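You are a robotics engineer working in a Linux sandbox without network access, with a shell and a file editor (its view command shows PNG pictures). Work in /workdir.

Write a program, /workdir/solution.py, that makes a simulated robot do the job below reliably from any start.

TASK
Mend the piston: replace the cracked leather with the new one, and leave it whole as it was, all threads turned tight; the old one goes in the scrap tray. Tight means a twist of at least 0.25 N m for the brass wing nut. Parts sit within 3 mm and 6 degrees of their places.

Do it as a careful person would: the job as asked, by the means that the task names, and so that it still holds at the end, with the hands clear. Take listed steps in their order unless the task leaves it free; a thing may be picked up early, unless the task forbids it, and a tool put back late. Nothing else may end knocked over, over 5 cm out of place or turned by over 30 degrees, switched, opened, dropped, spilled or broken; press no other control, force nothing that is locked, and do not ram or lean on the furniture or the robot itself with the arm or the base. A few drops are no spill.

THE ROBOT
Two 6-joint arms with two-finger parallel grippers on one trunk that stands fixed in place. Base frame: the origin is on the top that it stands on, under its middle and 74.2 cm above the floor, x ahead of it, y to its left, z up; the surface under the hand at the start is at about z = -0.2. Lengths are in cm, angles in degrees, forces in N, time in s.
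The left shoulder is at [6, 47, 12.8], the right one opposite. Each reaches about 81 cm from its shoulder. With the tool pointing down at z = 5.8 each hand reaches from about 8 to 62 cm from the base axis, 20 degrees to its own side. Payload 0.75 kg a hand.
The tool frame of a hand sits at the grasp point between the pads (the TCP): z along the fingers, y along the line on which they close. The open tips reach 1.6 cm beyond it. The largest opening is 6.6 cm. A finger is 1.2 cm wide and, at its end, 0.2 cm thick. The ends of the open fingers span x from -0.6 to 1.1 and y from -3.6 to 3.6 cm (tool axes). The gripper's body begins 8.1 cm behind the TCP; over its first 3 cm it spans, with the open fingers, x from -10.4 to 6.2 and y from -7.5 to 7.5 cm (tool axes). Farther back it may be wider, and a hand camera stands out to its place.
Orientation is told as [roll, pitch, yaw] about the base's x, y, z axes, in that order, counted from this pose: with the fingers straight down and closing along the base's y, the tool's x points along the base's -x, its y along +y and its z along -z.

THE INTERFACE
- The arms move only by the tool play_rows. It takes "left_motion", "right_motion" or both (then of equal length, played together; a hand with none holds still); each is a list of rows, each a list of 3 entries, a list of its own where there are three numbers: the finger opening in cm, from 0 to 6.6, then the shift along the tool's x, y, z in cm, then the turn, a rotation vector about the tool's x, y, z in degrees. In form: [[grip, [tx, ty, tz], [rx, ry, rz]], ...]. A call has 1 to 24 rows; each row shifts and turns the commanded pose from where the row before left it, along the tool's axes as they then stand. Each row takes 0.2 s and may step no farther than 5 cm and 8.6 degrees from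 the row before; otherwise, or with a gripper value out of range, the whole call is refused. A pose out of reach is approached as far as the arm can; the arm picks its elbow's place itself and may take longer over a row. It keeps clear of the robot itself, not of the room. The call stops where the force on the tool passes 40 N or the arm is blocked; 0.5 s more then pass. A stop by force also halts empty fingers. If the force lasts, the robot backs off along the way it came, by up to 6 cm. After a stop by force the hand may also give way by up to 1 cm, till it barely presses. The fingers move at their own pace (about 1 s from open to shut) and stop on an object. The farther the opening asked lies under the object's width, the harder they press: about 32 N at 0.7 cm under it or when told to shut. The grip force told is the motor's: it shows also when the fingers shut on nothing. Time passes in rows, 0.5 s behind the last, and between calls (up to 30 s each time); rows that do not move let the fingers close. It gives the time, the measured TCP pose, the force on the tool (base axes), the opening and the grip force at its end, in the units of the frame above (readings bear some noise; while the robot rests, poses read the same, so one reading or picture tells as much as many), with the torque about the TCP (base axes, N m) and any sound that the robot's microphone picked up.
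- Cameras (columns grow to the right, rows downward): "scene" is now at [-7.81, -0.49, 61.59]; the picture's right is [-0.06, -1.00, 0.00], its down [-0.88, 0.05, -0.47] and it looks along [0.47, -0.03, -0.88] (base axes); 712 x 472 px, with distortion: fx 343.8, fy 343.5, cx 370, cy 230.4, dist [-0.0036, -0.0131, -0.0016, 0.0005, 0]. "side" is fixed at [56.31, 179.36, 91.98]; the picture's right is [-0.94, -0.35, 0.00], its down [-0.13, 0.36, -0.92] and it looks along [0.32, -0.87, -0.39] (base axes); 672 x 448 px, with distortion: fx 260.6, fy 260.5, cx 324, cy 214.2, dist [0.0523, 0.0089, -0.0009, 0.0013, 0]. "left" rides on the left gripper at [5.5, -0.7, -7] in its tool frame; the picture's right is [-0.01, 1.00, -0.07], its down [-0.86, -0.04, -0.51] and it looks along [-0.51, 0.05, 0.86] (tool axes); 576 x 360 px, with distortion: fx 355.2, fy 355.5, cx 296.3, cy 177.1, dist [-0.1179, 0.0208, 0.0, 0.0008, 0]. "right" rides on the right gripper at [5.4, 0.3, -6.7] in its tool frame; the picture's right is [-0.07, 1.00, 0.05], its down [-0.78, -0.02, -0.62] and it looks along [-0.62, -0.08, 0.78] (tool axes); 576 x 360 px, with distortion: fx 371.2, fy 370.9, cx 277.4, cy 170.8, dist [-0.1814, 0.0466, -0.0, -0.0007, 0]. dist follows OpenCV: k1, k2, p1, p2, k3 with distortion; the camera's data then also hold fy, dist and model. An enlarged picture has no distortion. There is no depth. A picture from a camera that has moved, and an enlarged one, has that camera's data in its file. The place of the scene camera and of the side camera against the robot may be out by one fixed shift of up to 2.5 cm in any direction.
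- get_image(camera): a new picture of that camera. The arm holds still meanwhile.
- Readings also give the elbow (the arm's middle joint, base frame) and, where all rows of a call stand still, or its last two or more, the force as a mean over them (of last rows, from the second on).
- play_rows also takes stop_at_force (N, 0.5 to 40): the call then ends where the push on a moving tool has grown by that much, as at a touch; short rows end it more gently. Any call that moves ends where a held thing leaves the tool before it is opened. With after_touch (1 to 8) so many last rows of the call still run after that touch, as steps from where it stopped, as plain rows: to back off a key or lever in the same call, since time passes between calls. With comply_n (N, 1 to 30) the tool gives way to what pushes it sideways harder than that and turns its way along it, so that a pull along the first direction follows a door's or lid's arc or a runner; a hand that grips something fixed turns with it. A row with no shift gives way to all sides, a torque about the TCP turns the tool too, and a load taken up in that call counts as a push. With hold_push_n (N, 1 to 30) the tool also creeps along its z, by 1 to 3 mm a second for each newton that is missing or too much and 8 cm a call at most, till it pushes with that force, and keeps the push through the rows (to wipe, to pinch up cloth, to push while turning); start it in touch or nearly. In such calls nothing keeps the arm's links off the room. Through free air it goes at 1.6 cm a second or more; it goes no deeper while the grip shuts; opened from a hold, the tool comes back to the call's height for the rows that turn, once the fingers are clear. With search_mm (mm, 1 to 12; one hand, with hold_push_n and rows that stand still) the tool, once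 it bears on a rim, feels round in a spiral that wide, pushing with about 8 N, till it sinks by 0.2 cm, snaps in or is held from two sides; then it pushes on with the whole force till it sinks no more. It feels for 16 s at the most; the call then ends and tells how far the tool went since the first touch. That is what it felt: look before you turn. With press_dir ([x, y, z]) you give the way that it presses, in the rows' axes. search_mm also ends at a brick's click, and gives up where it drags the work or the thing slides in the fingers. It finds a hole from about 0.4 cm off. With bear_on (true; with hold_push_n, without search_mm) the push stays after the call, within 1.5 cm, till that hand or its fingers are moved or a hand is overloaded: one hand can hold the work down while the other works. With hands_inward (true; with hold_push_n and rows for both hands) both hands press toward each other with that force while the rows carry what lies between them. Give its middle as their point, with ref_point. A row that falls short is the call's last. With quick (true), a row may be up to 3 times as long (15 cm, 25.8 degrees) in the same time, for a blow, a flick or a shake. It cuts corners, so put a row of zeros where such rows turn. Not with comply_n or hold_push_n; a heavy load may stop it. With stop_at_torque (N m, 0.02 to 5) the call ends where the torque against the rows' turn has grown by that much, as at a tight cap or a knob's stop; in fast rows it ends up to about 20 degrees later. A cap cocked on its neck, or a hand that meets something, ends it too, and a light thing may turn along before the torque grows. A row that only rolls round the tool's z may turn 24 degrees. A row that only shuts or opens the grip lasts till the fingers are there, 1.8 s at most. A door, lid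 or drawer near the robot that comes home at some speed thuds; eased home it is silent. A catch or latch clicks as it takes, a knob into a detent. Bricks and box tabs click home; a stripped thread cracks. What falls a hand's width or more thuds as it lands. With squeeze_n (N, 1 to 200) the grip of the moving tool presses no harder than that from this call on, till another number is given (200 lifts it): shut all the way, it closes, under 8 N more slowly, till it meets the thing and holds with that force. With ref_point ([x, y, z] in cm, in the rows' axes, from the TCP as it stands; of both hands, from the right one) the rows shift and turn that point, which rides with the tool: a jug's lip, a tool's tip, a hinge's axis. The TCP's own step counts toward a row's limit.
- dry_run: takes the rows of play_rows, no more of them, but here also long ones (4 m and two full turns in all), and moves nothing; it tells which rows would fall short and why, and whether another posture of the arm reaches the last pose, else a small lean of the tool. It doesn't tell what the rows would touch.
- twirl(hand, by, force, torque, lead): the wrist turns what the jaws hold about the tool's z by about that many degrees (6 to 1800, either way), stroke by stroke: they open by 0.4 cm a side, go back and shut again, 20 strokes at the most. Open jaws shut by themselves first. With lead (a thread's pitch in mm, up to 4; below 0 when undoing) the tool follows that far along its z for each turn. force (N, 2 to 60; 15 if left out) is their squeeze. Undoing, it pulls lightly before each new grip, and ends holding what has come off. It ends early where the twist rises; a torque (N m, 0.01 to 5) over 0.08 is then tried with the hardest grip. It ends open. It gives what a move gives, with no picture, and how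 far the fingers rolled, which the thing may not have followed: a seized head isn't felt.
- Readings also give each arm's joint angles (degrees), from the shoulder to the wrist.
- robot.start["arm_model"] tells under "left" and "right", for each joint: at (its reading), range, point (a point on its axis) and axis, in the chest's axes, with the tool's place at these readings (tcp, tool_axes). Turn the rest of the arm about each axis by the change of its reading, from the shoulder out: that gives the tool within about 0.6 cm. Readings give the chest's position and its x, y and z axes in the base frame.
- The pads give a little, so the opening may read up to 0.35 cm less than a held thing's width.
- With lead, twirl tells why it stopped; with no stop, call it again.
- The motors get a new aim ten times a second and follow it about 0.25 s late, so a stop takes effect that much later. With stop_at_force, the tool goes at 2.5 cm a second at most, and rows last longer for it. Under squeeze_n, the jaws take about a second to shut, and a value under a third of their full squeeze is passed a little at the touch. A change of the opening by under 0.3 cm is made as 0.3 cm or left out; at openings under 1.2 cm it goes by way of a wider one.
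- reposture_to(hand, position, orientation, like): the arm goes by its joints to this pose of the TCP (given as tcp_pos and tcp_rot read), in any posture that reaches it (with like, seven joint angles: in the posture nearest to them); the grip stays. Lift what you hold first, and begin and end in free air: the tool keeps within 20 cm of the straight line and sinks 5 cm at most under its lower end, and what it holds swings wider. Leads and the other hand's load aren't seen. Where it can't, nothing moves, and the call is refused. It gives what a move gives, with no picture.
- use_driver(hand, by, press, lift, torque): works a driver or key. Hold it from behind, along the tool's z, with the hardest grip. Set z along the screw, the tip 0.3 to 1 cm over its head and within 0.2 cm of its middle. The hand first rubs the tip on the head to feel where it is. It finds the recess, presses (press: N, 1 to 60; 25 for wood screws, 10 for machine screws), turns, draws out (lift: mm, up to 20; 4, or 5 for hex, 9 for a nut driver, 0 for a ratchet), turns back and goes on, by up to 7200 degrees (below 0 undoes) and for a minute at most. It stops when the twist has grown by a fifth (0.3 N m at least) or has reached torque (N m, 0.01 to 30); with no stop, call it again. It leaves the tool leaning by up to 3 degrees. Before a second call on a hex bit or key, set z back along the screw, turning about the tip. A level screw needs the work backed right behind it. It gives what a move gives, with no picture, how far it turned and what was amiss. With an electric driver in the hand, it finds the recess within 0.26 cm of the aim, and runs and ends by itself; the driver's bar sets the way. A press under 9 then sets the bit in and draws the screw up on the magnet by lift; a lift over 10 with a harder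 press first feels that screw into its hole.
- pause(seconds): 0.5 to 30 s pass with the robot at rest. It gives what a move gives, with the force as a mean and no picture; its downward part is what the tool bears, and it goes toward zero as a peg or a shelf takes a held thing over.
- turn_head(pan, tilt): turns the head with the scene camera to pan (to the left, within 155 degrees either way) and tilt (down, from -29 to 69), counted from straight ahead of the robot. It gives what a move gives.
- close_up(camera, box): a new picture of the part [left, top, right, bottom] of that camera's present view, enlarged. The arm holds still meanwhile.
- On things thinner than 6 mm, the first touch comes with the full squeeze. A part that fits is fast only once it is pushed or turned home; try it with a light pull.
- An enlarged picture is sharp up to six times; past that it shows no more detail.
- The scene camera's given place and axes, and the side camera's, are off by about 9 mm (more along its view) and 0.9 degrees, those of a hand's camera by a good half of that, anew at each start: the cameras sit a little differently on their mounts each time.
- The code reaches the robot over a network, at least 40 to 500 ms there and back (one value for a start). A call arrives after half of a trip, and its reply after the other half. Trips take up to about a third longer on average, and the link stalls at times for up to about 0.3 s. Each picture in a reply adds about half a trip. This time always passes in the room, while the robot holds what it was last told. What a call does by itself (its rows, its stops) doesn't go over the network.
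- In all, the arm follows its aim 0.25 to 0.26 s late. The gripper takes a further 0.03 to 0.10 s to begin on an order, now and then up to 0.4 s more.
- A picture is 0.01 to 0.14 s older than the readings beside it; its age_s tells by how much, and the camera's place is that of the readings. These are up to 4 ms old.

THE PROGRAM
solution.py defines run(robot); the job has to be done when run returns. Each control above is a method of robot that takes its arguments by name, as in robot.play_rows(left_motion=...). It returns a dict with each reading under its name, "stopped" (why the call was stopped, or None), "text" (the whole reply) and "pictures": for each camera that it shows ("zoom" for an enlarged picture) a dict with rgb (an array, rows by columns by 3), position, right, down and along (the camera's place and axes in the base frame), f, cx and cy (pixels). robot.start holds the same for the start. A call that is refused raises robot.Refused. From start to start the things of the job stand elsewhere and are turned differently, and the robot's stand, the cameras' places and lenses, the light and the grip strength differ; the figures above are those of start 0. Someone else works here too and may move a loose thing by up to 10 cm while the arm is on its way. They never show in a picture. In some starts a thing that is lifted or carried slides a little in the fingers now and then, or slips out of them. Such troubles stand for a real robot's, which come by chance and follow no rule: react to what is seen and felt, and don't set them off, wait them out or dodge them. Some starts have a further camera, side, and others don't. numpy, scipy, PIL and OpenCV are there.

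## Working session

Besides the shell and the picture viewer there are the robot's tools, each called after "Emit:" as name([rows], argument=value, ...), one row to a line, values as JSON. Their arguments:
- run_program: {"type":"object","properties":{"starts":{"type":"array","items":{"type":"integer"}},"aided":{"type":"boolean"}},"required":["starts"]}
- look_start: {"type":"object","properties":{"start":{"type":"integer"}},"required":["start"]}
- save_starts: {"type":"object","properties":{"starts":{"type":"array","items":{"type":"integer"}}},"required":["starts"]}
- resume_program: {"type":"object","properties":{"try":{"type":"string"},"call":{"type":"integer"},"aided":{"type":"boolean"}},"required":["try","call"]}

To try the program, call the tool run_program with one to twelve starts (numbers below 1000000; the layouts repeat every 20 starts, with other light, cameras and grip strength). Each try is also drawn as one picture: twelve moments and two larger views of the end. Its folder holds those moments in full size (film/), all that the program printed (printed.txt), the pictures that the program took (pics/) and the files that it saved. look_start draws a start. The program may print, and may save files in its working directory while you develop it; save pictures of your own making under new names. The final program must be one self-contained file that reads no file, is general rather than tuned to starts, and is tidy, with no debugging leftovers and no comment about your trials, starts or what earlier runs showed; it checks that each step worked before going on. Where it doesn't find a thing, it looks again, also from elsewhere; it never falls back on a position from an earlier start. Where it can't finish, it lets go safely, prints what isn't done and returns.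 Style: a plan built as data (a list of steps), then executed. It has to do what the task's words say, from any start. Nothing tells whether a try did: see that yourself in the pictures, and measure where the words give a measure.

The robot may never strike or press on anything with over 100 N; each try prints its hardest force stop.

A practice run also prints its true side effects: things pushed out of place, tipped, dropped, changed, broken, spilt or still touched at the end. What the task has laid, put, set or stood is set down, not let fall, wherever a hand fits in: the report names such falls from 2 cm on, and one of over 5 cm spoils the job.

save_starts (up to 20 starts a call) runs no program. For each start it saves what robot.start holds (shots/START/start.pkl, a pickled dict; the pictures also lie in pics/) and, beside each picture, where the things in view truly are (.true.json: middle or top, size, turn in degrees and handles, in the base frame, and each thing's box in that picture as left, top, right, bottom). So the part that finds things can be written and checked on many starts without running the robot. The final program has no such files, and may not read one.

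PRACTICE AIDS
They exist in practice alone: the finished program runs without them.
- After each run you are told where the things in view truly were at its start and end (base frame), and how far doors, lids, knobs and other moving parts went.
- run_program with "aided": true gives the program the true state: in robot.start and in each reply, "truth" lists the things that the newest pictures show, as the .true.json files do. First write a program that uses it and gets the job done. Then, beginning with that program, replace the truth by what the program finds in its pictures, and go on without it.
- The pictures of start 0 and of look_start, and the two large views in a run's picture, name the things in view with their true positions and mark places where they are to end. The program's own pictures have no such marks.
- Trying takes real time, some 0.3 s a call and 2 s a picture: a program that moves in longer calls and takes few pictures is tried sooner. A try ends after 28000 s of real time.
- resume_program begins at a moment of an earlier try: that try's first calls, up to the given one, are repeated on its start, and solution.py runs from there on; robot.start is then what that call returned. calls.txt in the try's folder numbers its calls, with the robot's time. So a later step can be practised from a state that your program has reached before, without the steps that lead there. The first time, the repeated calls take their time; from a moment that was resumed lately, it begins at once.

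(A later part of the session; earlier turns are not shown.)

```bash
cd /workdir && ls && wc -l src/*.py dev/*.py tmp/*.py && cat src/a_geometry.py src/b_vision.py
```

```text
build.py
dev
pics
runs
shots
solution.py
src
start0
tmp
   208 src/a_geometry.py
   193 src/b_vision.py
   100 src/c_shapes.py
   210 src/d_arm.py
    57 src/e_bench.py
   118 src/g_hands.py
   383 src/h_job.py
     9 dev/aid.py
    44 dev/base0.py
    26 dev/e1.py
    41 dev/e2.py
    28 dev/e3.py
    88 dev/e4.py
    29 dev/e5.py
    47 dev/hooks.py
    44 tmp/calib.py
    43 tmp/dry.py
    38 tmp/fing.py
    27 tmp/g0.py
    55 tmp/geo.py
    32 tmp/geo2.py
    31 tmp/kin.py
    10 tmp/kin2.py
    29 tmp/kin3.py
    25 tmp/kin4.py
     9 tmp/kin5.py
    18 tmp/lib.py
    14 tmp/mont.py
    20 tmp/replay.py
    32 tmp/servo.py
     5 tmp/servo2.py
    14 tmp/show.py
  2027 total
from dataclasses import dataclass
from functools import cache
from itertools import product
from operator import itemgetter

import cv2
import numpy as np
from scipy import ndimage
from scipy.optimize import least_squares
from scipy.spatial.transform import Rotation

# ---------------------------------------------------------------- poses
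# Lengths are in cm, angles in degrees; a pose is a 4 x 4 matrix.

UP = np.array([0.0, 0.0, 1.0])
TOOL_DOWN = np.diag([-1.0, 1.0, -1.0])
norm = np.linalg.norm
first = itemgetter(0)


def unit(v):
    return v / np.maximum(norm(v, axis=-1, keepdims=True), 1e-12)


def rot(vector):
    return cv2.Rodrigues(np.radians(np.asarray(vector, float)))[0]


def rot_z(angle):
    return rot([0, 0, angle])


def rotvec(matrix):
    return Rotation.from_matrix(matrix).as_rotvec(degrees=True)


def pose(position=(0, 0, 0), axes=np.eye(3)):
    result = np.eye(4)
    result[:3, :3], result[:3, 3] = axes, position
    return result


def inverse(frame):
    return np.linalg.inv(frame)


def apply(frame, points):
    return np.asarray(points, float) @ frame[:3, :3].T + frame[:3, 3]


def scaled(frame, size):
    return frame @ np.diag([size, size, size, 1.0])


def shifted(frame, shift):
    return pose(frame[:3, 3] + shift, frame[:3, :3])


def twisted(frame, twist):
    """The pose moved by a shift and a rotation vector along its own axes."""
    return frame @ pose(twist[:3], rot(twist[3:6]))


def twist_between(start, end):
    step = inverse(start) @ end
    return np.r_[step[:3, 3], rotvec(step[:3, :3])]


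def wrap(angle, period=360.0):
    return (angle + period / 2) % period - period / 2


def bearing(vector):
    return np.degrees(np.arctan2(vector[1], vector[0]))


def heading(angle):
    angle = np.radians(angle)
    return np.stack([np.cos(angle), np.sin(angle), np.zeros_like(angle)], -1)


def angle_between(a, b):
    return np.degrees(np.arccos(np.clip(unit(a) @ unit(b), -1, 1)))


def swing(a, b):
    """The least rotation that takes direction a to direction b."""
    return rot(unit(np.cross(a, b)) * angle_between(a, b))


# ---------------------------------------------------------------- solids
# A solid gives points on the edges that a camera may see, with their
# directions, and tells which points it hides from a camera.

class Lathe:
    """A solid of revolution, given by its closed outline of (radius, height)."""

    def __init__(self, *outline, spacing=0.2):
        self.outline = np.array(outline, float)
        self.steps = np.roll(self.outline, -1, 0) - self.outline
        points, tangents = [], []
        for radius, height in self.outline:
            if radius > 0:
                count = max(20, int(2 * np.pi * round(radius, 1) / spacing))
                angles = np.arange(count) * 360 / count
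                points.append(radius * heading(angles) + height * UP)
                tangents.append(heading(angles + 90))
        self.rims = np.vstack(points), np.vstack(tangents)
        self.flanks = np.array([
            [*(corner + step * share), step[0] / step[1]]
            for corner, step in zip(self.outline, self.steps) if abs(step[1]) > 0.25
            for share in np.linspace(0.2, 0.8, max(2, int(abs(round(step[1], 1)) / spacing)))])

    def edges(self, eye):
        radius, height, slope = self.flanks.T
        cosine = (radius + slope * (eye[2] - height)) / max(norm(eye[:2]), 1e-6)
        seen = abs(cosine) < 0.98
        points, tangents = [self.rims[0]], [self.rims[1]]
        for side in (1, -1):
            out = heading(bearing(eye) + side * np.degrees(np.arccos(cosine[seen])))
            points.append(out * radius[seen, None] + height[seen, None] * UP)
            tangents.append(unit(out * slope[seen, None] + UP))
        return np.vstack(points), np.vstack(tangents)

    def hides(self, points, eye):
        ray = unit(eye - points)
        climb = np.where(abs(ray[:, 2:]) < 1e-5, 1e-5, ray[:, 2:])
        start = (self.outline[:, 1] - points[:, 2:]) / climb
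        rate = self.steps[:, 1] / climb
        pp = (points[:, :2] ** 2).sum(1)[:, None]
        pr = (points[:, :2] * ray[:, :2]).sum(1)[:, None]
        rr = (ray[:, :2] ** 2).sum(1)[:, None]
        radius, growth = self.outline[:, 0], self.steps[:, 0]
        a = rr * rate ** 2 - growth ** 2 + 1e-12
        b = pr * rate + rr * start * rate - radius * growth
        square = b * b - a * (pp + 2 * pr * start + rr * start ** 2 - radius ** 2)
        hidden = np.zeros(len(points), bool)
        for sign in (1, -1):
            share = (-b + sign * np.sqrt(np.maximum(square, 0))) / a
            hidden |= ((square > 0) & (share > 0) & (share < 1)
                       & (start + share * rate > 0.04)).any(1)
        return hidden


class Prism:
    """A convex solid between two polygons with matching corners."""

    def __init__(self, front, back, spacing=0.35):
        front, back = np.array(front, float), np.array(back, float)
        after = np.roll(np.arange(len(front)), -1)
        points, tangents = [], []
        for a, b in zip(np.vstack([front, back, front]),
                        np.vstack([front[after], back[after], back])):
            count = max(1, int(round(norm(b - a), 1) / spacing))
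            points.append(a + np.outer((np.arange(count) + 1) / (count + 1), b - a))
            tangents.append(np.tile(unit(b - a), (count, 1)))
        self.rims = np.vstack(points), np.vstack(tangents)
        self.corners = np.vstack([front, back])
        anchors = np.vstack([front, front[:1], back[:1]])
        normals = unit(np.vstack([np.cross(front[after] - front, back - front)] + [
            np.cross(face[1] - face[0], face[2] - face[0]) for face in (front, back)]))
        outward = np.sign(((anchors - self.corners.mean(0)) * normals).sum(1))
        self.normals = normals * outward[:, None]
        self.offsets = (anchors * self.normals).sum(1)

    def edges(self, eye):
        return self.rims

    def distance(self, points):
        """No more than the distance of the nearest of the points; below zero inside."""
        return (points @ self.normals.T - self.offsets).max(1).min()

    def hides(self, points, eye):
        towards = unit(eye - points) @ self.normals.T + 1e-9
        reach = (self.offsets - 0.005 - points @ self.normals.T) / towards
        enter = np.where(towards < 0, reach, 0).max(1)
        return np.where(towards > 0, reach, np.inf).min(1) > np.maximum(enter, 0)


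def block(x, y, z):
    """A box, given by its three ranges."""
    floor = [(x[0], y[0]), (x[1], y[0]), (x[1], y[1]), (x[0], y[1])]
    return Prism(*([(*corner, height) for corner in floor] for height in z))


@cache
def drum(radius, bottom, top):
    """A many-sided prism round an upright cylinder."""
    return Prism(*(1.02 * radius * heading(np.arange(0, 360, 22.5)) + z * UP for z in (bottom, top)), spacing=9)


def visible_edges(bodies, screens=()):
    """The edge points of bodies, each (solids, pose in the camera), that neither they
    nor the screens hide: points and directions in each body's frame, and its index."""
    everything = [(solids, inverse(frame)) for solids, frame in (*bodies, *screens)]
    found = [(*solid.edges(everything[index][1][:3, 3]), index)
             for index, (solids, _) in enumerate(bodies) for solid in solids]
    points = np.vstack([f[0] for f in found])
    tangents = np.vstack([f[1] for f in found])
    owner = np.concatenate([np.full(len(f[0]), f[2]) for f in found])
    in_camera = np.vstack([apply(bodies[f[2]][1], f[0]) for f in found])
    seen = np.flatnonzero(in_camera[:, 2] > 0.7 * norm(in_camera[:, :2], axis=1) + 0.5)
    for solids, back in everything:
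        for solid in solids:
            seen = seen[~solid.hides(apply(back, in_camera[seen]), back[:3, 3])]
    return points[seen], tangents[seen], owner[seen]


# ---------------------------------------------------------------- pictures

class View:
    """A picture with its camera's data."""

    def __init__(self, picture):
        self.rgb = np.ascontiguousarray(picture["rgb"], np.uint8)
        self.height, self.width = self.rgb.shape[:2]
        axes = np.array([picture[name] for name in ("right", "down", "along")], float).T
        self.told = pose(picture["position"], Rotation.from_matrix(axes).as_matrix())
        self.frame = self.told
        self.focal = np.array([picture["f"], picture.get("fy") or picture["f"]], float)
        self.centre = np.array([picture["cx"], picture["cy"]], float) - 0.5
        self.dist = np.zeros(5) if picture.get("dist") is None else np.array(picture["dist"], float)
        self.tone = cv2.GaussianBlur(np.log(self.rgb.astype(np.float32) + 25), (0, 0), 0.8)
        self.covered = np.zeros((self.height, self.width), np.uint8)

    def project(self, points):
        """Pixels of points given in the camera's frame."""
        flat = points[..., :2] / np.maximum(points[..., 2:], 0.1)
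        k1, k2, p1, p2, k3 = self.dist
        x, y = flat[..., :1], flat[..., 1:]
        rr = np.minimum(x * x + y * y, 2.0)
        skew = np.concatenate([2 * p1 * x * y + p2 * (rr + 2 * x * x),
                               2 * p2 * x * y + p1 * (rr + 2 * y * y)], -1)
        return self.centre + self.focal * (flat * (1 + rr * (k1 + rr * (k2 + rr * k3))) + skew)

    def rays(self, pixels):
        """Directions, in the camera's frame, in which the pixels look."""
        pixels = np.asarray(pixels, float)
        rays = np.concatenate([(pixels - self.centre) / self.focal,
                               np.ones_like(pixels[..., :1])], -1)
        for _ in range(12):
            rays[..., :2] += (pixels - self.project(rays)) / self.focal
        return unit(rays)

    def cover(self, points):
        """Marks what lies behind the hull of these points as out of sight."""
        hull = cv2.convexHull(self.project(points[points[:, 2] > 0.5]).round().astype(np.int32))
        cv2.fillConvexPoly(self.covered, hull, 1)
        cv2.polylines(self.covered, [hull], True, 1, 6)

    def shows(self, pixels, border=3):
        x, y = np.round(np.moveaxis(pixels, -1, 0)).astype(int)
        inside = (x >= border) & (y >= border) & (x < self.width - border) & (y < self.height - border)
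        return inside & (self.covered[y.clip(0, self.height - 1), x.clip(0, self.width - 1)] == 0)

    def sample(self, image, pixels):
        return cv2.remap(image, pixels.astype(np.float32), None, cv2.INTER_LINEAR,
                         borderMode=cv2.BORDER_REPLICATE)

    def outline(self, bodies, screens=()):
        """Visible edge points of the bodies, their owners, pixels and normals in the picture."""
        points, tangents, owner = visible_edges(bodies, screens)
        pixels = self.project(placed(bodies, points, owner))
        along = self.project(placed(bodies, points + 0.01 * tangents, owner)) - pixels
        keep = self.shows(pixels)
        return points[keep], owner[keep], pixels[keep], unit(along[keep, ::-1] * [1, -1])

    def edge_strength(self, pixels, normals, reach):
        """How clearly (0 to 1) an edge crosses each normal, at offsets along it."""
        offsets = np.arange(-reach - 1, reach + 1.1, 0.5)
        line = pixels[:, None] + offsets[:, None] * normals[:, None]
        aside = normals[:, None, ::-1] * [1.2, -1.2]
        left, middle, right = (self.sample(self.tone, line + k * aside) for k in (-1, 0, 1))
        mean = (left + middle + right) / 3
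        across = norm(mean[:, 2:] - mean[:, :-2], axis=2)
        askew = norm(right - left, axis=2)[:, 2:-2] / 2.4
        before, here, after = across[:, :-2], across[:, 1:-1], across[:, 2:]
        peak = (here >= before) & (here > after)
        where = offsets[2:-2] + peak * 0.25 * (after - before) / np.maximum(2 * here - before - after, 1e-6)
        return where, peak * here ** 2 / (here ** 2 + 0.06 ** 2 + 6 * askew ** 2)

    def support(self, bodies, screens=(), slack=1.0):
        """For each body, how well (0 to 1) the picture shows its edges, and how many are in sight."""
        _, owner, pixels, normals = self.outline(bodies, screens)
        counts = np.bincount(owner, minlength=len(bodies))
        if not len(owner):
            return np.zeros(len(bodies)), counts
        where, strength = self.edge_strength(pixels, normals, np.ceil(3 * slack))
        found = (strength * np.exp(-0.5 * (where / slack) ** 2)).max(1)
        return np.bincount(owner, found, len(bodies)) / np.maximum(counts, 8), counts


def placed(bodies, points, owner):
    frames = np.array([frame for _, frame in bodies])[owner]
    return np.einsum("nij,nj->ni", frames[:, :3, :3], points) + frames[:, :3, 3]


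def fit_edges(views, arrange, spread, start=None, slacks=(3, 2.5, 2, 1.5, 1.2, 1, 0.8, 0.8)):
    """Adjusts parameters till the bodies' edges lie on the edges in the pictures.

    arrange(parameters) gives (bodies, screens) for each view. The parameters are expected
    within about spread of zero. Gives them and their covariance."""
    spread = np.asarray(spread, float)
    values = np.zeros(len(spread)) if start is None else np.array(start, float)
    for slack in slacks:
        layout = arrange(values)
        nudged = [arrange(values + nudge) for nudge in np.diag(spread * 1e-3)]
        slopes, wheres, strengths = [], [], []
        for index, (view, (bodies, screens)) in enumerate(zip(views, layout)):
            points, owner, pixels, normals = view.outline(bodies, screens)
            if len(points):
                where, strength = view.edge_strength(pixels, normals, np.ceil(3 * slack + 1))
                wheres.append(where)
                strengths.append(strength)
                slopes.append(np.stack([
                    ((view.project(placed(other[index][0], points, owner)) - pixels) * normals).sum(1)
                    for other in nudged], 1) * 1e3)
        if not slopes:
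            return values, np.diag(spread ** 2)
        slope, where, strength = np.vstack(slopes), np.vstack(wheres), np.vstack(strengths)
        step = np.zeros(len(spread))
        for _ in range(6):
            match = strength ** 2 * np.exp(-0.5 * ((where - (slope @ step)[:, None]) / slack) ** 2)
            total = match.sum(1)
            aim = (match * where).sum(1) / (total + 1e-9)
            weight = total / (total + 0.1) / (1.5 * slack) ** 2
            normal = slope.T @ (slope * weight[:, None]) + np.eye(len(spread))
            step = np.linalg.solve(normal, slope.T @ (weight * aim) - values / spread)
        values = values + step * spread
    return values, np.linalg.inv(normal) * np.outer(spread, spread)


class EdgeSearch:
    """Slides an outline over a picture to find where it matches the edges."""
    BINS = 12

    def __init__(self, view, blur=3):
        self.view = view
        dx, dy = (cv2.Sobel(view.tone, cv2.CV_32F, *order) / 8 for order in ((1, 0), (0, 1)))
        xx, xy, yy = (dx * dx).sum(2), (dx * dy).sum(2), (dy * dy).sum(2)
        self.maps = []
        for c, s, _ in heading(np.arange(self.BINS) * 180 / self.BINS):
            across = c * c * xx + 2 * c * s * xy + s * s * yy
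            clear = (across / (across + 0.05 ** 2 + 10 * (xx + yy - across))).astype(np.float32)
            clear[view.covered > 0] = 0
            clear = cv2.dilate(clear, cv2.getStructuringElement(cv2.MORPH_ELLIPSE, (blur, blur)))
            self.maps.append(clear)
        clutter = np.mean(self.maps, 0)
        self.maps = [cv2.GaussianBlur(clear - 0.7 * clutter, (0, 0), blur / 4) for clear in self.maps]

    def scores(self, pixels, normals, reach):
        """The match for every shift of up to reach pixels, as rows by columns."""
        side = 2 * reach + 1
        total = np.zeros((side, side), np.float32)
        bins = np.round(bearing(normals.T) * self.BINS / 180).astype(int) % self.BINS
        for (x, y), index in zip(np.round(pixels).astype(int) - reach, bins):
            patch = self.maps[index][max(y, 0):max(y + side, 0), max(x, 0):max(x + side, 0)]
            top, left = max(-y, 0), max(-x, 0)
            total[top:top + patch.shape[0], left:left + patch.shape[1]] += patch
        return total / max(len(pixels), 20)

    def best(self, bodies, reach, screens=()):
        """The best match within reach: its score and the camera's turn that brings it about."""
        points, tangents, owner = visible_edges(bodies, screens)
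        if len(points) < 10:
            return 0.0, np.eye(4)
        points, tangents, owner = (a[::1 + len(a) // 400] for a in (points, tangents, owner))
        pixels = self.view.project(placed(bodies, points, owner))
        along = self.view.project(placed(bodies, points + 0.01 * tangents, owner)) - pixels
        scores = self.scores(pixels, along[:, ::-1] * [1, -1], reach)
        shift = np.array(np.unravel_index(scores.argmax(), scores.shape))[::-1] - reach
        middle = np.clip(pixels.mean(0), 0, [self.view.width, self.view.height])
        return scores.max(), pose(axes=swing(*self.view.rays([middle, middle + shift])))


def locate(view, model, guesses, spread, reach, screens=()):
    """Finds a thing, made of (solids, pose in its frame), near one of the guessed poses; it may
    lie up to reach pixels off in its own xy plane. Gives the picture's support and the pose."""
    to_camera = inverse(view.frame)
    screens = moved(to_camera, screens)
    search, matches = EdgeSearch(view, 5), []
    for guess in guesses:
        guess = to_camera @ guess
        score, turn = search.best(moved(guess, model), reach, screens)
        ray, normal = apply(turn, guess[:3, 3]), guess[:3, 2]
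        depth = np.clip((guess[:3, 3] @ normal) / (ray @ normal), 0.6, 1.6)
        matches.append((score, pose(ray * depth, guess[:3, :3])))
    fits = []
    for _, guess in sorted(matches, key=first)[-2:]:
        twist, _ = fit_edges([view], lambda t: [(moved(twisted(guess, t), model), screens)], spread)
        found = twisted(guess, twist)
        support, counts = view.support(moved(found, model), screens)
        fits.append((support @ counts / max(counts.sum(), 30), view.frame @ found))
    snap(view, moved(to_camera @ max(fits, key=first)[1], model), screens, max(fits, key=first)[0])  #dev
    return max(fits, key=first)


def moved(frame, bodies):
    return [(solids, frame @ own) for solids, own in bodies]
```

```bash
cd /workdir && cat src/c_shapes.py src/d_arm.py
```

```text
# ---------------------------------------------------------------- shapes
# The piston's shapes are nominal; their common size factor is measured.

BORE = 0.6
ROD_TOP = 15.6
BOTH_SIDES = (1, -1)


@dataclass(frozen=True, eq=False)
class Part:
    """A part of the piston. Its frame sits in the middle of its underside, z up."""
    name: str
    solids: list
    seat: float         # height of its underside on the piston
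    height: float
    radius: float
    grip_radius: float
    grip_height: float  # height of the fingertips over its underside


def ring(*outside):
    return [Lathe((BORE, 0), *outside, (BORE, outside[-1][1]))]


def wing(side):
    outline = [(0.8, 0), (2.37, 1.27), (2.54, 2.04), (2.1, 2.5), (1.43, 2.33), (0.8, 1.2)]
    return Prism(*([(side * x, y, z) for x, z in outline] for y in (-0.22, 0.22)), spacing=0.2)


def stand():
    """The bolted foot with its clamp, and the rod with its flange."""
    hexagon = heading(np.arange(30.0, 360, 60))
    solids = [block((-5.1, 5.1), (-3.5, 3.5), (0, 0.58)),
              Lathe((0, 3.94), (0.8, 3.94), (0.8, 6.78), (2.5, 6.78), (2.5, 7.5), (0.5, 7.5),
                    (0.5, ROD_TOP - 0.2), (0.4, ROD_TOP), (0, ROD_TOP))]
    for y in BOTH_SIDES:
        solids.append(block((-3.48, 3.48), (0.2 * y, 2.16 * y), (0.58, 3.94)))
        for x in BOTH_SIDES:
            solids.append(Prism(*(0.58 * hexagon + [4.28 * x, 2.645 * y, z]
                                  for z in (0.58, 0.95)), spacing=0.25))
            solids.append(Prism(*(0.66 * hexagon[:, [0, 2, 1]] + [2.24 * x, out * y, 2.32]
                                  for out in (2.16, 2.71)), spacing=0.25))
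    return solids


STAND = stand()
CUP = ring((2.79, 0), (2.79, 1.6), (2.54, 1.6), (2.54, 0.4))
OLD_LEATHER = Part("cracked leather", CUP, 7.5, 1.6, 2.8, 2.79, 0.55)
NEW_LEATHER = Part("new leather", CUP, 7.5, 1.6, 2.8, 2.79, 0.55)
FOLLOWER = Part("brass follower", ring((2.2, 0), (2.2, 0.78), (1.9, 0.78), (1.9, 2.4)),
                7.9, 2.4, 2.2, 1.9, 1.5)
VALVE = Part("red rubber valve", ring((2.15, 0), (2.15, 0.36), (1.09, 0.36), (1.09, 1.3)),
             10.3, 1.3, 2.15, 1.09, 0.6)
GUARD = Part("steel valve guard", ring((1.1, 0), (1.1, 0.62), (2.11, 0.62), (2.11, 1.4)),
             11.6, 1.4, 2.11, 2.11, 0.65)
SPACER = Part("white spacer", ring((1.1, 0), (1.1, 1.1)), 13.0, 1.1, 1.1, 1.1, 0.35)
NUT = Part("brass wing nut", ring((1.05, 0), (0.89, 1.34)) + [wing(side) for side in BOTH_SIDES],
           14.1, 2.5, 2.55, 1.0, 0.3)


def finger(side, back):
    """A finger of a shut hand in the tool's frame, from its tip to z = back."""
    sections = []
    for z in (1.6, back):
        x0, x1, y0, y1 = [-0.15, 0.845, 0, 0.152] + (1.6 - z) * np.array([-0.352, 0.199, 0.096, 0.444])
        sections.append([(x0, side * y0, z), (x1, side * y0, z), (x1, side * y1, z), (x0, side * y1, z)])
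    solid = Prism(*sections, spacing=0.08)
    solid.rims = tuple(rim[solid.rims[0][:, 2] > back + 0.01] for rim in solid.rims)
    return solid


OPEN = 6.6
PAD = np.array([0.35, 0, 1.6])
FINGER_ENDS = [[finger(side, -1.5)] for side in BOTH_SIDES]
FINGERS = [[finger(side, -6), block((0, 3.1), (0.4 * side, 2.8 * side), (-6, -3.2))]
           for side in BOTH_SIDES]


def finger_bodies(pair, tool, width):
    return [(solids, tool @ pose([0, side * width / 2, 0])) for solids, side in zip(pair, BOTH_SIDES)]


def lattice(xs, ys, zs):
    return np.array(list(product(xs, ys, zs)), float)


GRIPPER_BODY = np.vstack([lattice((-3.5, 0, 3), np.linspace(-7.5, 7.5, 7), (-8.1, -13)),
                          lattice((-6, -8, -10.4), (-2.3, 0, 2.3), (-9, -13)),
                          lattice((4.5, 7), (-1.8, 1.8), (-6.3, -10)),
                          lattice((-4, 4), (-4, 4), (-17, -23))])


def hand_points(width):
    """Points on the outside of a hand, in the tool's frame."""
    sections = [((-0.2, 0.9), 0.2, 1.6), ((-0.7, 1.2), 0.9, 0), ((-1.3, 1.5), 1.6, -1.5),
                ((-2, 3.1), 2.8, -3.8), ((-3, 3.1), 2.8, -6)]
    return np.vstack([GRIPPER_BODY] + [lattice(xs, np.multiply(BOTH_SIDES, width / 2 + thick), [z])
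                                       for xs, thick, z in sections])


# ---------------------------------------------------------------- arms

class Trouble(Exception):
    """A step did not work."""


class Halted(Trouble):
    """The robot stopped a move."""


def rot_y(angle):
    return rot([0, angle, 0])


def tool_axes(azimuth, lean=0.0):
    """Fingers down, their tips leaning toward the azimuth; the camera looks that way too."""
    return rot_z(azimuth) @ rot_y(-lean) @ TOOL_DOWN


def eased(count):
    """Shares of the way for a move of count full rows that starts and ends gently."""
    steps = np.r_[0.5, np.ones(max(0, int(np.ceil(count)) - 1)), 0.5, 0.15, 0.04]
    return np.cumsum(steps) / steps.sum()


class Arm:
    """An arm with its hand and camera. Its poses are where the tool truly is: the readings
    are corrected by joint offsets, and the commands lead each joint by its friction."""
    STRETCH = np.array([0.005, 0.013, 0.008, 0, 0.006, 0])
    # A joint's lead, by term: constant, reach, direction, direction times reach.
    LEAD = np.array([[0, 0, 0.15, 0], [0, -1.25, 0.5, 0.65], [-0.4, 0, 0.45, 0],
                     [0, 0, 0.15, 0], [0, 0, 0.2, 0], [0, 0, 0.3, 0]])
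    SCATTER = np.array([0.06, 0.12, 0.18, 0.1, 0.15, 0.12])

    def __init__(self, robot, name):
        self.robot, self.name = robot, name
        start, model = robot.start, robot.start["arm_model"][name]
        chest = pose(start["chest position"], np.array(start["chest axes"]).T)
        chain = apply(chest, [*np.array(model["point"])[[1, 3, 5]], model["tcp"]])
        self.shoulder, self.lengths = chain[0], norm(np.diff(chain, axis=0), axis=1)
        self.middle = np.array([-70 * np.sign(self.shoulder[1]), 40, 60, 0, 80, 0])
        self.offsets = np.zeros(6)
        self.lead = self.LEAD.copy()
        self.lead_doubt = np.array([np.eye(4) * doubt ** 2 for doubt in (0.04, 0.15, 0.12, 0.05, 0.06, 0.05)])
        self.aim = self.camera = None
        self.opening = OPEN
        self.note(start)

    # Kinematics: waist, shoulder, elbow, forearm roll, wrist pitch, tool spin.

    def forward(self, joints):
        upper = rot_z(joints[0]) @ rot_y(joints[1])
        fore = upper @ rot_y(joints[2])
        hand = fore @ rot_z(joints[3]) @ rot_y(joints[4]) @ rot_z(joints[5])
        return pose(self.shoulder + self.lengths @ [upper[:, 2], fore[:, 2], hand[:, 2]], hand)

    def backward(self, frame):
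        upper, fore, hand = self.lengths
        wrist = frame[:3, 3] - hand * frame[:3, 2] - self.shoulder
        bend = np.arccos(np.clip((wrist @ wrist - upper ** 2 - fore ** 2) / (2 * upper * fore), -1, 1))
        lift = angle_between(wrist, UP) - bearing([upper + fore * np.cos(bend), fore * np.sin(bend)])
        rest = (rot_z(bearing(wrist)) @ rot_y(lift + np.degrees(bend))).T @ frame[:3, :3]
        return np.array([bearing(wrist), lift, np.degrees(bend), bearing(rest[:, 2]),
                         angle_between(rest[:, 2], UP), bearing([-rest[2, 0], rest[2, 1]])])

    def tool_at(self, joints, offsets=None):
        offsets = self.offsets if offsets is None else offsets
        return self.forward(joints + offsets + self.STRETCH * (joints - self.middle))

    def joints_for(self, frame):
        return self.middle + (self.backward(frame) - self.offsets - self.middle) / (1 + self.STRETCH)

    def reaches(self, frame, least_bend=16):
        waist, lift, bend, roll, pitch, spin = self.joints_for(frame)
        return (abs(waist - self.middle[0]) < 90 and -35 < lift < 80 and least_bend < bend < 150
                and abs(roll) < 80 and 15 < pitch < 122 and abs(spin) < 170)

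    # Readings.

    def note(self, reply):
        def reading(name):
            return np.array(reply[f"{self.name}_{name}"], float)

        axes = Rotation.from_euler("xyz", reading("tcp_rot"), degrees=True).as_matrix() @ TOOL_DOWN
        self.joints = self.backward(pose(reading("tcp_pos"), axes))
        self.width, self.twist = float(reading("width")), reading("torque")[2]

    @property
    def tool(self):
        return self.tool_at(self.joints)

    def look(self):
        """A picture from the hand's camera, with its place and with the fingers masked."""
        view = View(self.robot.get_image(camera=self.name)["pictures"][self.name])
        if self.camera is None:
            self.camera = self.find_mount(view)
        view.frame = self.tool @ self.camera
        for solids, frame in finger_bodies(FINGERS, inverse(self.camera), self.width):
            for solid in solids:
                view.cover(apply(frame, solid.rims[0]))
        return view

    def find_mount(self, view):
        """The camera's place on the tool, from where it sees the fingers."""
        told = inverse(view.told) @ self.forward(self.joints)
        search, matches = EdgeSearch(view), []
        for depth in np.arange(-2.6, 2.61, 0.1):
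            tool = shifted(told, depth * UP)
            score, turn = search.best(finger_bodies(FINGER_ENDS, tool, self.width), 60)
            seen = apply(turn, tool[:3, 3])
            matches.append((score, seen * tool[2, 3] / seen[2] - told[:3, 3]))

        def arrange(twist):
            return [(finger_bodies(FINGER_ENDS, twisted(np.eye(4), twist) @ told, self.width), ())]

        twist, _ = fit_edges([view], arrange, [0.4, 0.4, 0.7, 0.4, 0.4, 0.4],
                             np.r_[max(matches, key=first)[1], 0, 0, 0], (5, 4, 3, 2, 2, 1.5, 1, 1, 0.8, 0.8))
        trace("mount", self.name, twist, view.support(*arrange(twist)[0])[0])  #dev
        return inverse(twisted(np.eye(4), twist) @ told)

    # Moves.

    def lead_terms(self, joints, direction):
        reach = self.lengths[:2] @ np.sin(np.radians([joints[1], joints[1] + joints[2]])) / 45
        return np.stack([np.ones(6), np.full(6, reach), direction, direction * reach], 1)

    def command(self, joints, direction):
        return self.forward(joints + (self.lead * self.lead_terms(joints, direction)).sum(1))

    def learn(self, wanted, direction):
        """Refines the lead of the joints that moved from how far they fell short (a Kalman step)."""
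        terms = self.lead_terms(wanted, direction)
        for j in np.flatnonzero(direction):
            doubt = self.lead_doubt[j] + np.eye(4) * (0.1 * self.SCATTER[j]) ** 2
            gain = doubt @ terms[j] / (terms[j] @ doubt @ terms[j] + self.SCATTER[j] ** 2)
            self.lead[j] += gain * np.clip(wanted[j] - self.joints[j], -0.8, 0.8)
            self.lead_doubt[j] = doubt - np.outer(gain, terms[j] @ doubt)

    def reset_aim(self):
        """In free air: makes the commanded pose known again."""
        self.aim = self.command(self.joints, np.zeros(6))
        angles = Rotation.from_matrix(self.aim[:3, :3] @ TOOL_DOWN).as_euler("xyz", degrees=True)
        self.note(self.robot.reposture_to(hand=self.name, position=self.aim[:3, 3].tolist(),
                                          orientation=angles.tolist()))

    def send(self, twists, **options):
        """Plays rows; tells why they were stopped, if they were."""
        rows = [[self.opening, list(map(float, t[:3])), list(map(float, t[3:]))] for t in twists]
        for begin in range(0, len(rows), 24):
            reply = self.robot.play_rows(**{f"{self.name}_motion": rows[begin:begin + 24]}, **options)
            self.note(reply)
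            if reply["stopped"]:
                self.aim = self.forward(self.joints)
                raise Halted(reply["stopped"])

    def follow(self, path, free=True, quick=False, **options):
        """Goes through the joint readings of path; free tells that it ends in free air."""
        path, twists = [self.joints, *path], []
        for before, joints in zip(path, path[1:]):
            goal = self.command(joints, np.clip((joints - before) / 0.02, -1, 1))
            whole = twist_between(self.aim, goal)
            rows = max(norm(whole[:3]) / 4.9, norm(whole[3:]) / (25 if quick else 8.5))
            for left in range(int(rows) + 1, 0, -1):
                twists.append(twist_between(self.aim, goal) / left)
                self.aim = twisted(self.aim, twists[-1])
        self.send(twists, quick=quick, **options)
        if free and abs(path[-1] - self.joints).max() > 1.6:
            trace("off path", path[-1] - self.joints)  #dev
            self.reset_aim()
        elif free:
            last_stretch = path[-1] - path[-5:][0]
            self.learn(path[-1], np.sign(last_stretch) * (abs(last_stretch) > 0.08))

    def line(self, goal, step=2.0):
        """The joint path that takes the tool straight to the goal."""
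        start = self.tool
        whole = twist_between(start, goal)
        return [self.joints_for(twisted(start, share * whole))
                for share in eased(max(norm(whole[:3]) / step, norm(whole[3:]) / 7))]

    @staticmethod
    def sweep(start, end):
        """The joint path from one posture to another."""
        return [start + share * (end - start) for share in eased((abs(end - start) / [5, 5, 7, 7, 8, 8]).max())]

    def settle(self, goal, across=0.08, upright=0.12):
        """Corrects the last fraction of a move in free air. Each joint that moves adds
        its scatter, so only those move that are worth it."""
        def miss(joints):
            tool = self.tool_at(joints)
            return (np.r_[apply(tool, PAD) - apply(goal, PAD), twist_between(goal, tool)[3:]]
                    / [across, across, upright, 0.8, 0.8, 1.5])

        for _ in range(12):
            now = miss(self.joints)
            if max(norm(now[:2]), *abs(now[2:])) < 1:
                break
            slopes = np.array([miss(self.joints + nudge) - now for nudge in np.eye(6)]).T
            choices = []
            for chosen in np.array(list(product((0, 1), repeat=6)))[1:]:
                change = chosen * np.linalg.lstsq(slopes * chosen, -now, rcond=1e-6)[0]
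                choices.append((norm(now + slopes @ change) ** 2 + norm(slopes * chosen * self.SCATTER) ** 2 / 2, change))
            self.follow([self.joints + np.clip(min(choices, key=first)[1], -3, 3)])
        trace("   settle", _, miss(self.joints))  #dev

    def grip(self, opening, squeeze=20):
        self.opening = float(np.clip(opening, 0, OPEN))
        self.send(np.zeros((1, 6)), squeeze_n=squeeze)
```

```bash
cd /workdir && cat src/e_bench.py src/g_hands.py
```

```text
# ---------------------------------------------------------------- the bench

PIVOT = 13.0  # the piston's frame sits this high on the rod
FOOT_HULL = [block((-5.1, 5.1), (-3.5, 3.5), (-3, 1)), block((-3.5, 3.5), (-2.7, 2.7), (0, 4)),
             drum(2.5, 4, 7.5), drum(0.5, 7.5, ROD_TOP)]
ARM_BASE = [block((-11.5, 11.5), (-12, 12), (-3, 2.5)), drum(9, 0, 17)]
HEAD_POST = [drum(6, -3, 2.5), drum(2.8, 0, 45)]


@cache
def tray_walls(length, width, height):
    x, y = length / 2, width / 2
    return ([block((side * (x - 0.5), side * x), (0.9 - y, y - 0.9), (0, height)) for side in BOTH_SIDES]
            + [block((0.9 - x, x - 0.9), (side * (y - 0.5), side * y), (0, height)) for side in BOTH_SIDES])


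class Bench:
    """What is known of the things on the table."""

    def __init__(self):
        self.size = 1.0
        self.piston = self.tray = self.tray_size = None
        self.stack = [OLD_LEATHER, FOLLOWER, VALVE, GUARD, SPACER, NUT]
        self.lying = {}
        self.others = []

    @property
    def table(self):
        return self.piston[2, 3] - PIVOT * self.size

    def level(self, height):
        """The pose, in the piston's frame, of the point at that nominal height on the rod."""
        return pose((height - PIVOT) * self.size * UP)

    def shape(self, part):
        return [(part.solids, scaled(np.eye(4), self.size))]

    def piston_shape(self, stack=None):
        pieces = [(STAND, 0)] + [(part.solids, part.seat) for part in (self.stack if stack is None else stack)]
        return [(solids, scaled(self.level(seat), self.size)) for solids, seat in pieces]

    def obstacles(self, ignore=None):
        """Convex hulls of everything that stands about, each as (solids, pose)."""
        found = list(self.others)
        if self.piston is not None:
            hulls = [drum(part.radius, part.seat, part.seat + part.height) for part in self.stack if part is not ignore]
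            found.append((FOOT_HULL + hulls, scaled(self.piston @ self.level(0), self.size)))
        if self.tray is not None:
            found.append((tray_walls(*self.tray_size), self.tray))
        return found + [([drum(part.radius, 0, part.height)], scaled(place, self.size))
                        for part, place in self.lying.items() if part is not ignore]


def clearance(points, obstacles):
    return min(solid.distance(apply(inverse(frame), points)) for solids, frame in obstacles for solid in solids)


# ---------------------------------------------------------------- handling

SEEN = 0.3  # the support from which a picture counts as showing a thing


class Hands:
    """Moves the two arms about the bench, one at a time, and keeps track of what is held."""

    def __init__(self, robot, bench):
        self.bench = bench
        self.arms = [Arm(robot, name) for name in ("left", "right")]
        self.held = self.hold = None  # the part in the hand, and its pose in the tool's frame
        bench.others += [(HEAD_POST, np.eye(4))] + [(ARM_BASE, pose(arm.shoulder * [1, 1, 0])) for arm in self.arms]

    def park(self):
        azimuth = self.arm.middle[0] * 0.7
        self.travel(pose(self.arm.shoulder + 21 * heading(azimuth) + 13 * UP, tool_axes(azimuth, 5)))

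    def use(self, arm):
        if arm is not self.arm:
            self.park()
            self.arm = arm

    def outside(self):
        """Points on the hand and on what it holds, in the tool's frame."""
        points = hand_points(max(self.arm.width, self.arm.opening))
        if self.held is None:
            return points
        hull = drum(self.held.radius, 0, self.held.height).corners
        return np.vstack([points, apply(scaled(self.hold, self.bench.size), [*hull, *hull * [0.5, 0.5, 1]])])

    def travel(self, goal, ignore=None):
        """Takes the tool to the goal, rising over whatever stands in the way."""
        arm, points, obstacles = self.arm, self.outside(), self.bench.obstacles(ignore)
        if not arm.reaches(goal, 8):
            raise Trouble("the place is out of reach")

        def room(path):
            between = [(a + b) / 2 for a, b in zip(path, path[1:])]
            swept = np.vstack([apply(arm.tool_at(joints), points) for joints in [*path, *between]])
            floor = 0 if self.bench.piston is None else self.bench.table
            return min(clearance(swept, obstacles), swept[:, 2].min() - floor)

        def raised(frame, height, inward):
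            frame = shifted(frame, max(height - frame[2, 3], 0) * UP)
            home = unit((arm.shoulder - frame[:3, 3]) * [1, 1, 0])
            options = (shifted(frame, back * home) for back in range(inward, inward + 16))
            return [arm.joints_for(option) for option in options if arm.reaches(option)][:1]

        start, end, routes = arm.joints, arm.joints_for(goal), []
        enough = min(2.0, room([start]) - 0.2, room([end]) - 0.2)
        for height, inward in ((None, 0), (8, 0), (12, 0), (17, 0), (21, 0), (24, 0), (21, 8), (27, 0), (27, 8)):
            via = [] if height is None else raised(arm.tool, height, inward) + raised(goal, height, inward)
            stops = [start, *via, end]
            path = [joints for a, b in zip(stops, stops[1:]) if abs(a - b).max() > 0.01 for joints in arm.sweep(a, b)]
            routes.append((room([start, *path]), path or [end]))
            if routes[-1][0] >= enough:
                break
        trace("  travel", goal[:3, 3], len(routes), max(routes, key=first)[0], enough)  #dev
        arm.follow(max(routes, key=first)[1])

    def best_azimuth(self, arm, lean, low, high, ignore=None, width=OPEN):
        """How to turn the hand whose fingertips are to go from high down to low: (cost, azimuth)."""
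        obstacles, points, choices = self.bench.obstacles(ignore), hand_points(width), [(np.inf, 0)]
        for turn in sorted(range(-150, 151, 15), key=abs):
            azimuth = bearing(low - arm.shoulder) + turn
            frames = [tips_at(tips, tool_axes(azimuth, lean)) for tips in np.linspace(low, high, 7)]
            if arm.reaches(frames[0], 12) and arm.reaches(frames[-1], 12):
                room = clearance(np.vstack([apply(frame, points) for frame in frames]), obstacles)
                stretch = max(26 - arm.joints_for(frames[-1])[2], 0)
                choices.append((abs(turn) / 8 + 20 * max(1.2 - room, 0) ** 2 + stretch ** 2 / 3, azimuth))
            if min(choices)[0] <= abs(turn) / 8:
                break
        return min(choices)

    def close_on(self, part, place, squeeze):
        """Grips the part that is at that place, and checks its width."""
        self.arm.grip(0, squeeze)
        trace("  gripped", part.name, self.arm.width / 2 / self.bench.size, apply(inverse(place) @ self.arm.tool, PAD), last(self.arm.name + "_grasp_force"))  #dev
        self.held, self.hold = part, inverse(self.arm.tool) @ place
        self.hold[1, 3] = 0
        self.check_grip()

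    def check_grip(self):
        if abs(self.arm.width + 0.1 - 2 * self.held.grip_radius * self.bench.size) > 0.45:
            raise Trouble(f"the {self.held.name} is not in the fingers")

    def see_hold(self, view):
        """Measures how the part sits in the fingers."""
        self.check_grip()
        guess = self.arm.tool @ self.hold
        support, place = locate(view, self.bench.shape(self.held), [guess], [0.15, 0.15, 0.1, 2, 2, 4], 15)
        trace("  hold", support, twist_between(guess, place), "tips in part", apply(inverse(place) @ self.arm.tool, PAD), "tilt", angle_between(place[:3, 2], UP), (truth_of(self.held.name) or {}).get("tilt"))  #dev
        self.hold = inverse(self.arm.tool) @ place

    def carrying(self, place, azimuth):
        """The tool's pose that puts the held part at the place, with the hand turned to the azimuth."""
        across = inverse(self.hold)[:3, 1]
        turn = azimuth + 90 - bearing(across)
        return pose(place[:3, 3], swing(UP, place[:3, 2]) @ rot_z(turn)) @ inverse(self.hold)

    @property
    def lean(self):
        """How far the fingers lean while the held part is upright."""
        return bearing(-self.hold[[2, 0], 2])

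    def release(self, opening=OPEN):
        self.arm.follow([self.arm.joints], free=False)
        self.arm.grip(opening)
        self.held = None


def tips_at(point, axes):
    """The tool's pose that has the middle between the fingertips at the point."""
    return pose(point - axes @ PAD, axes)
```

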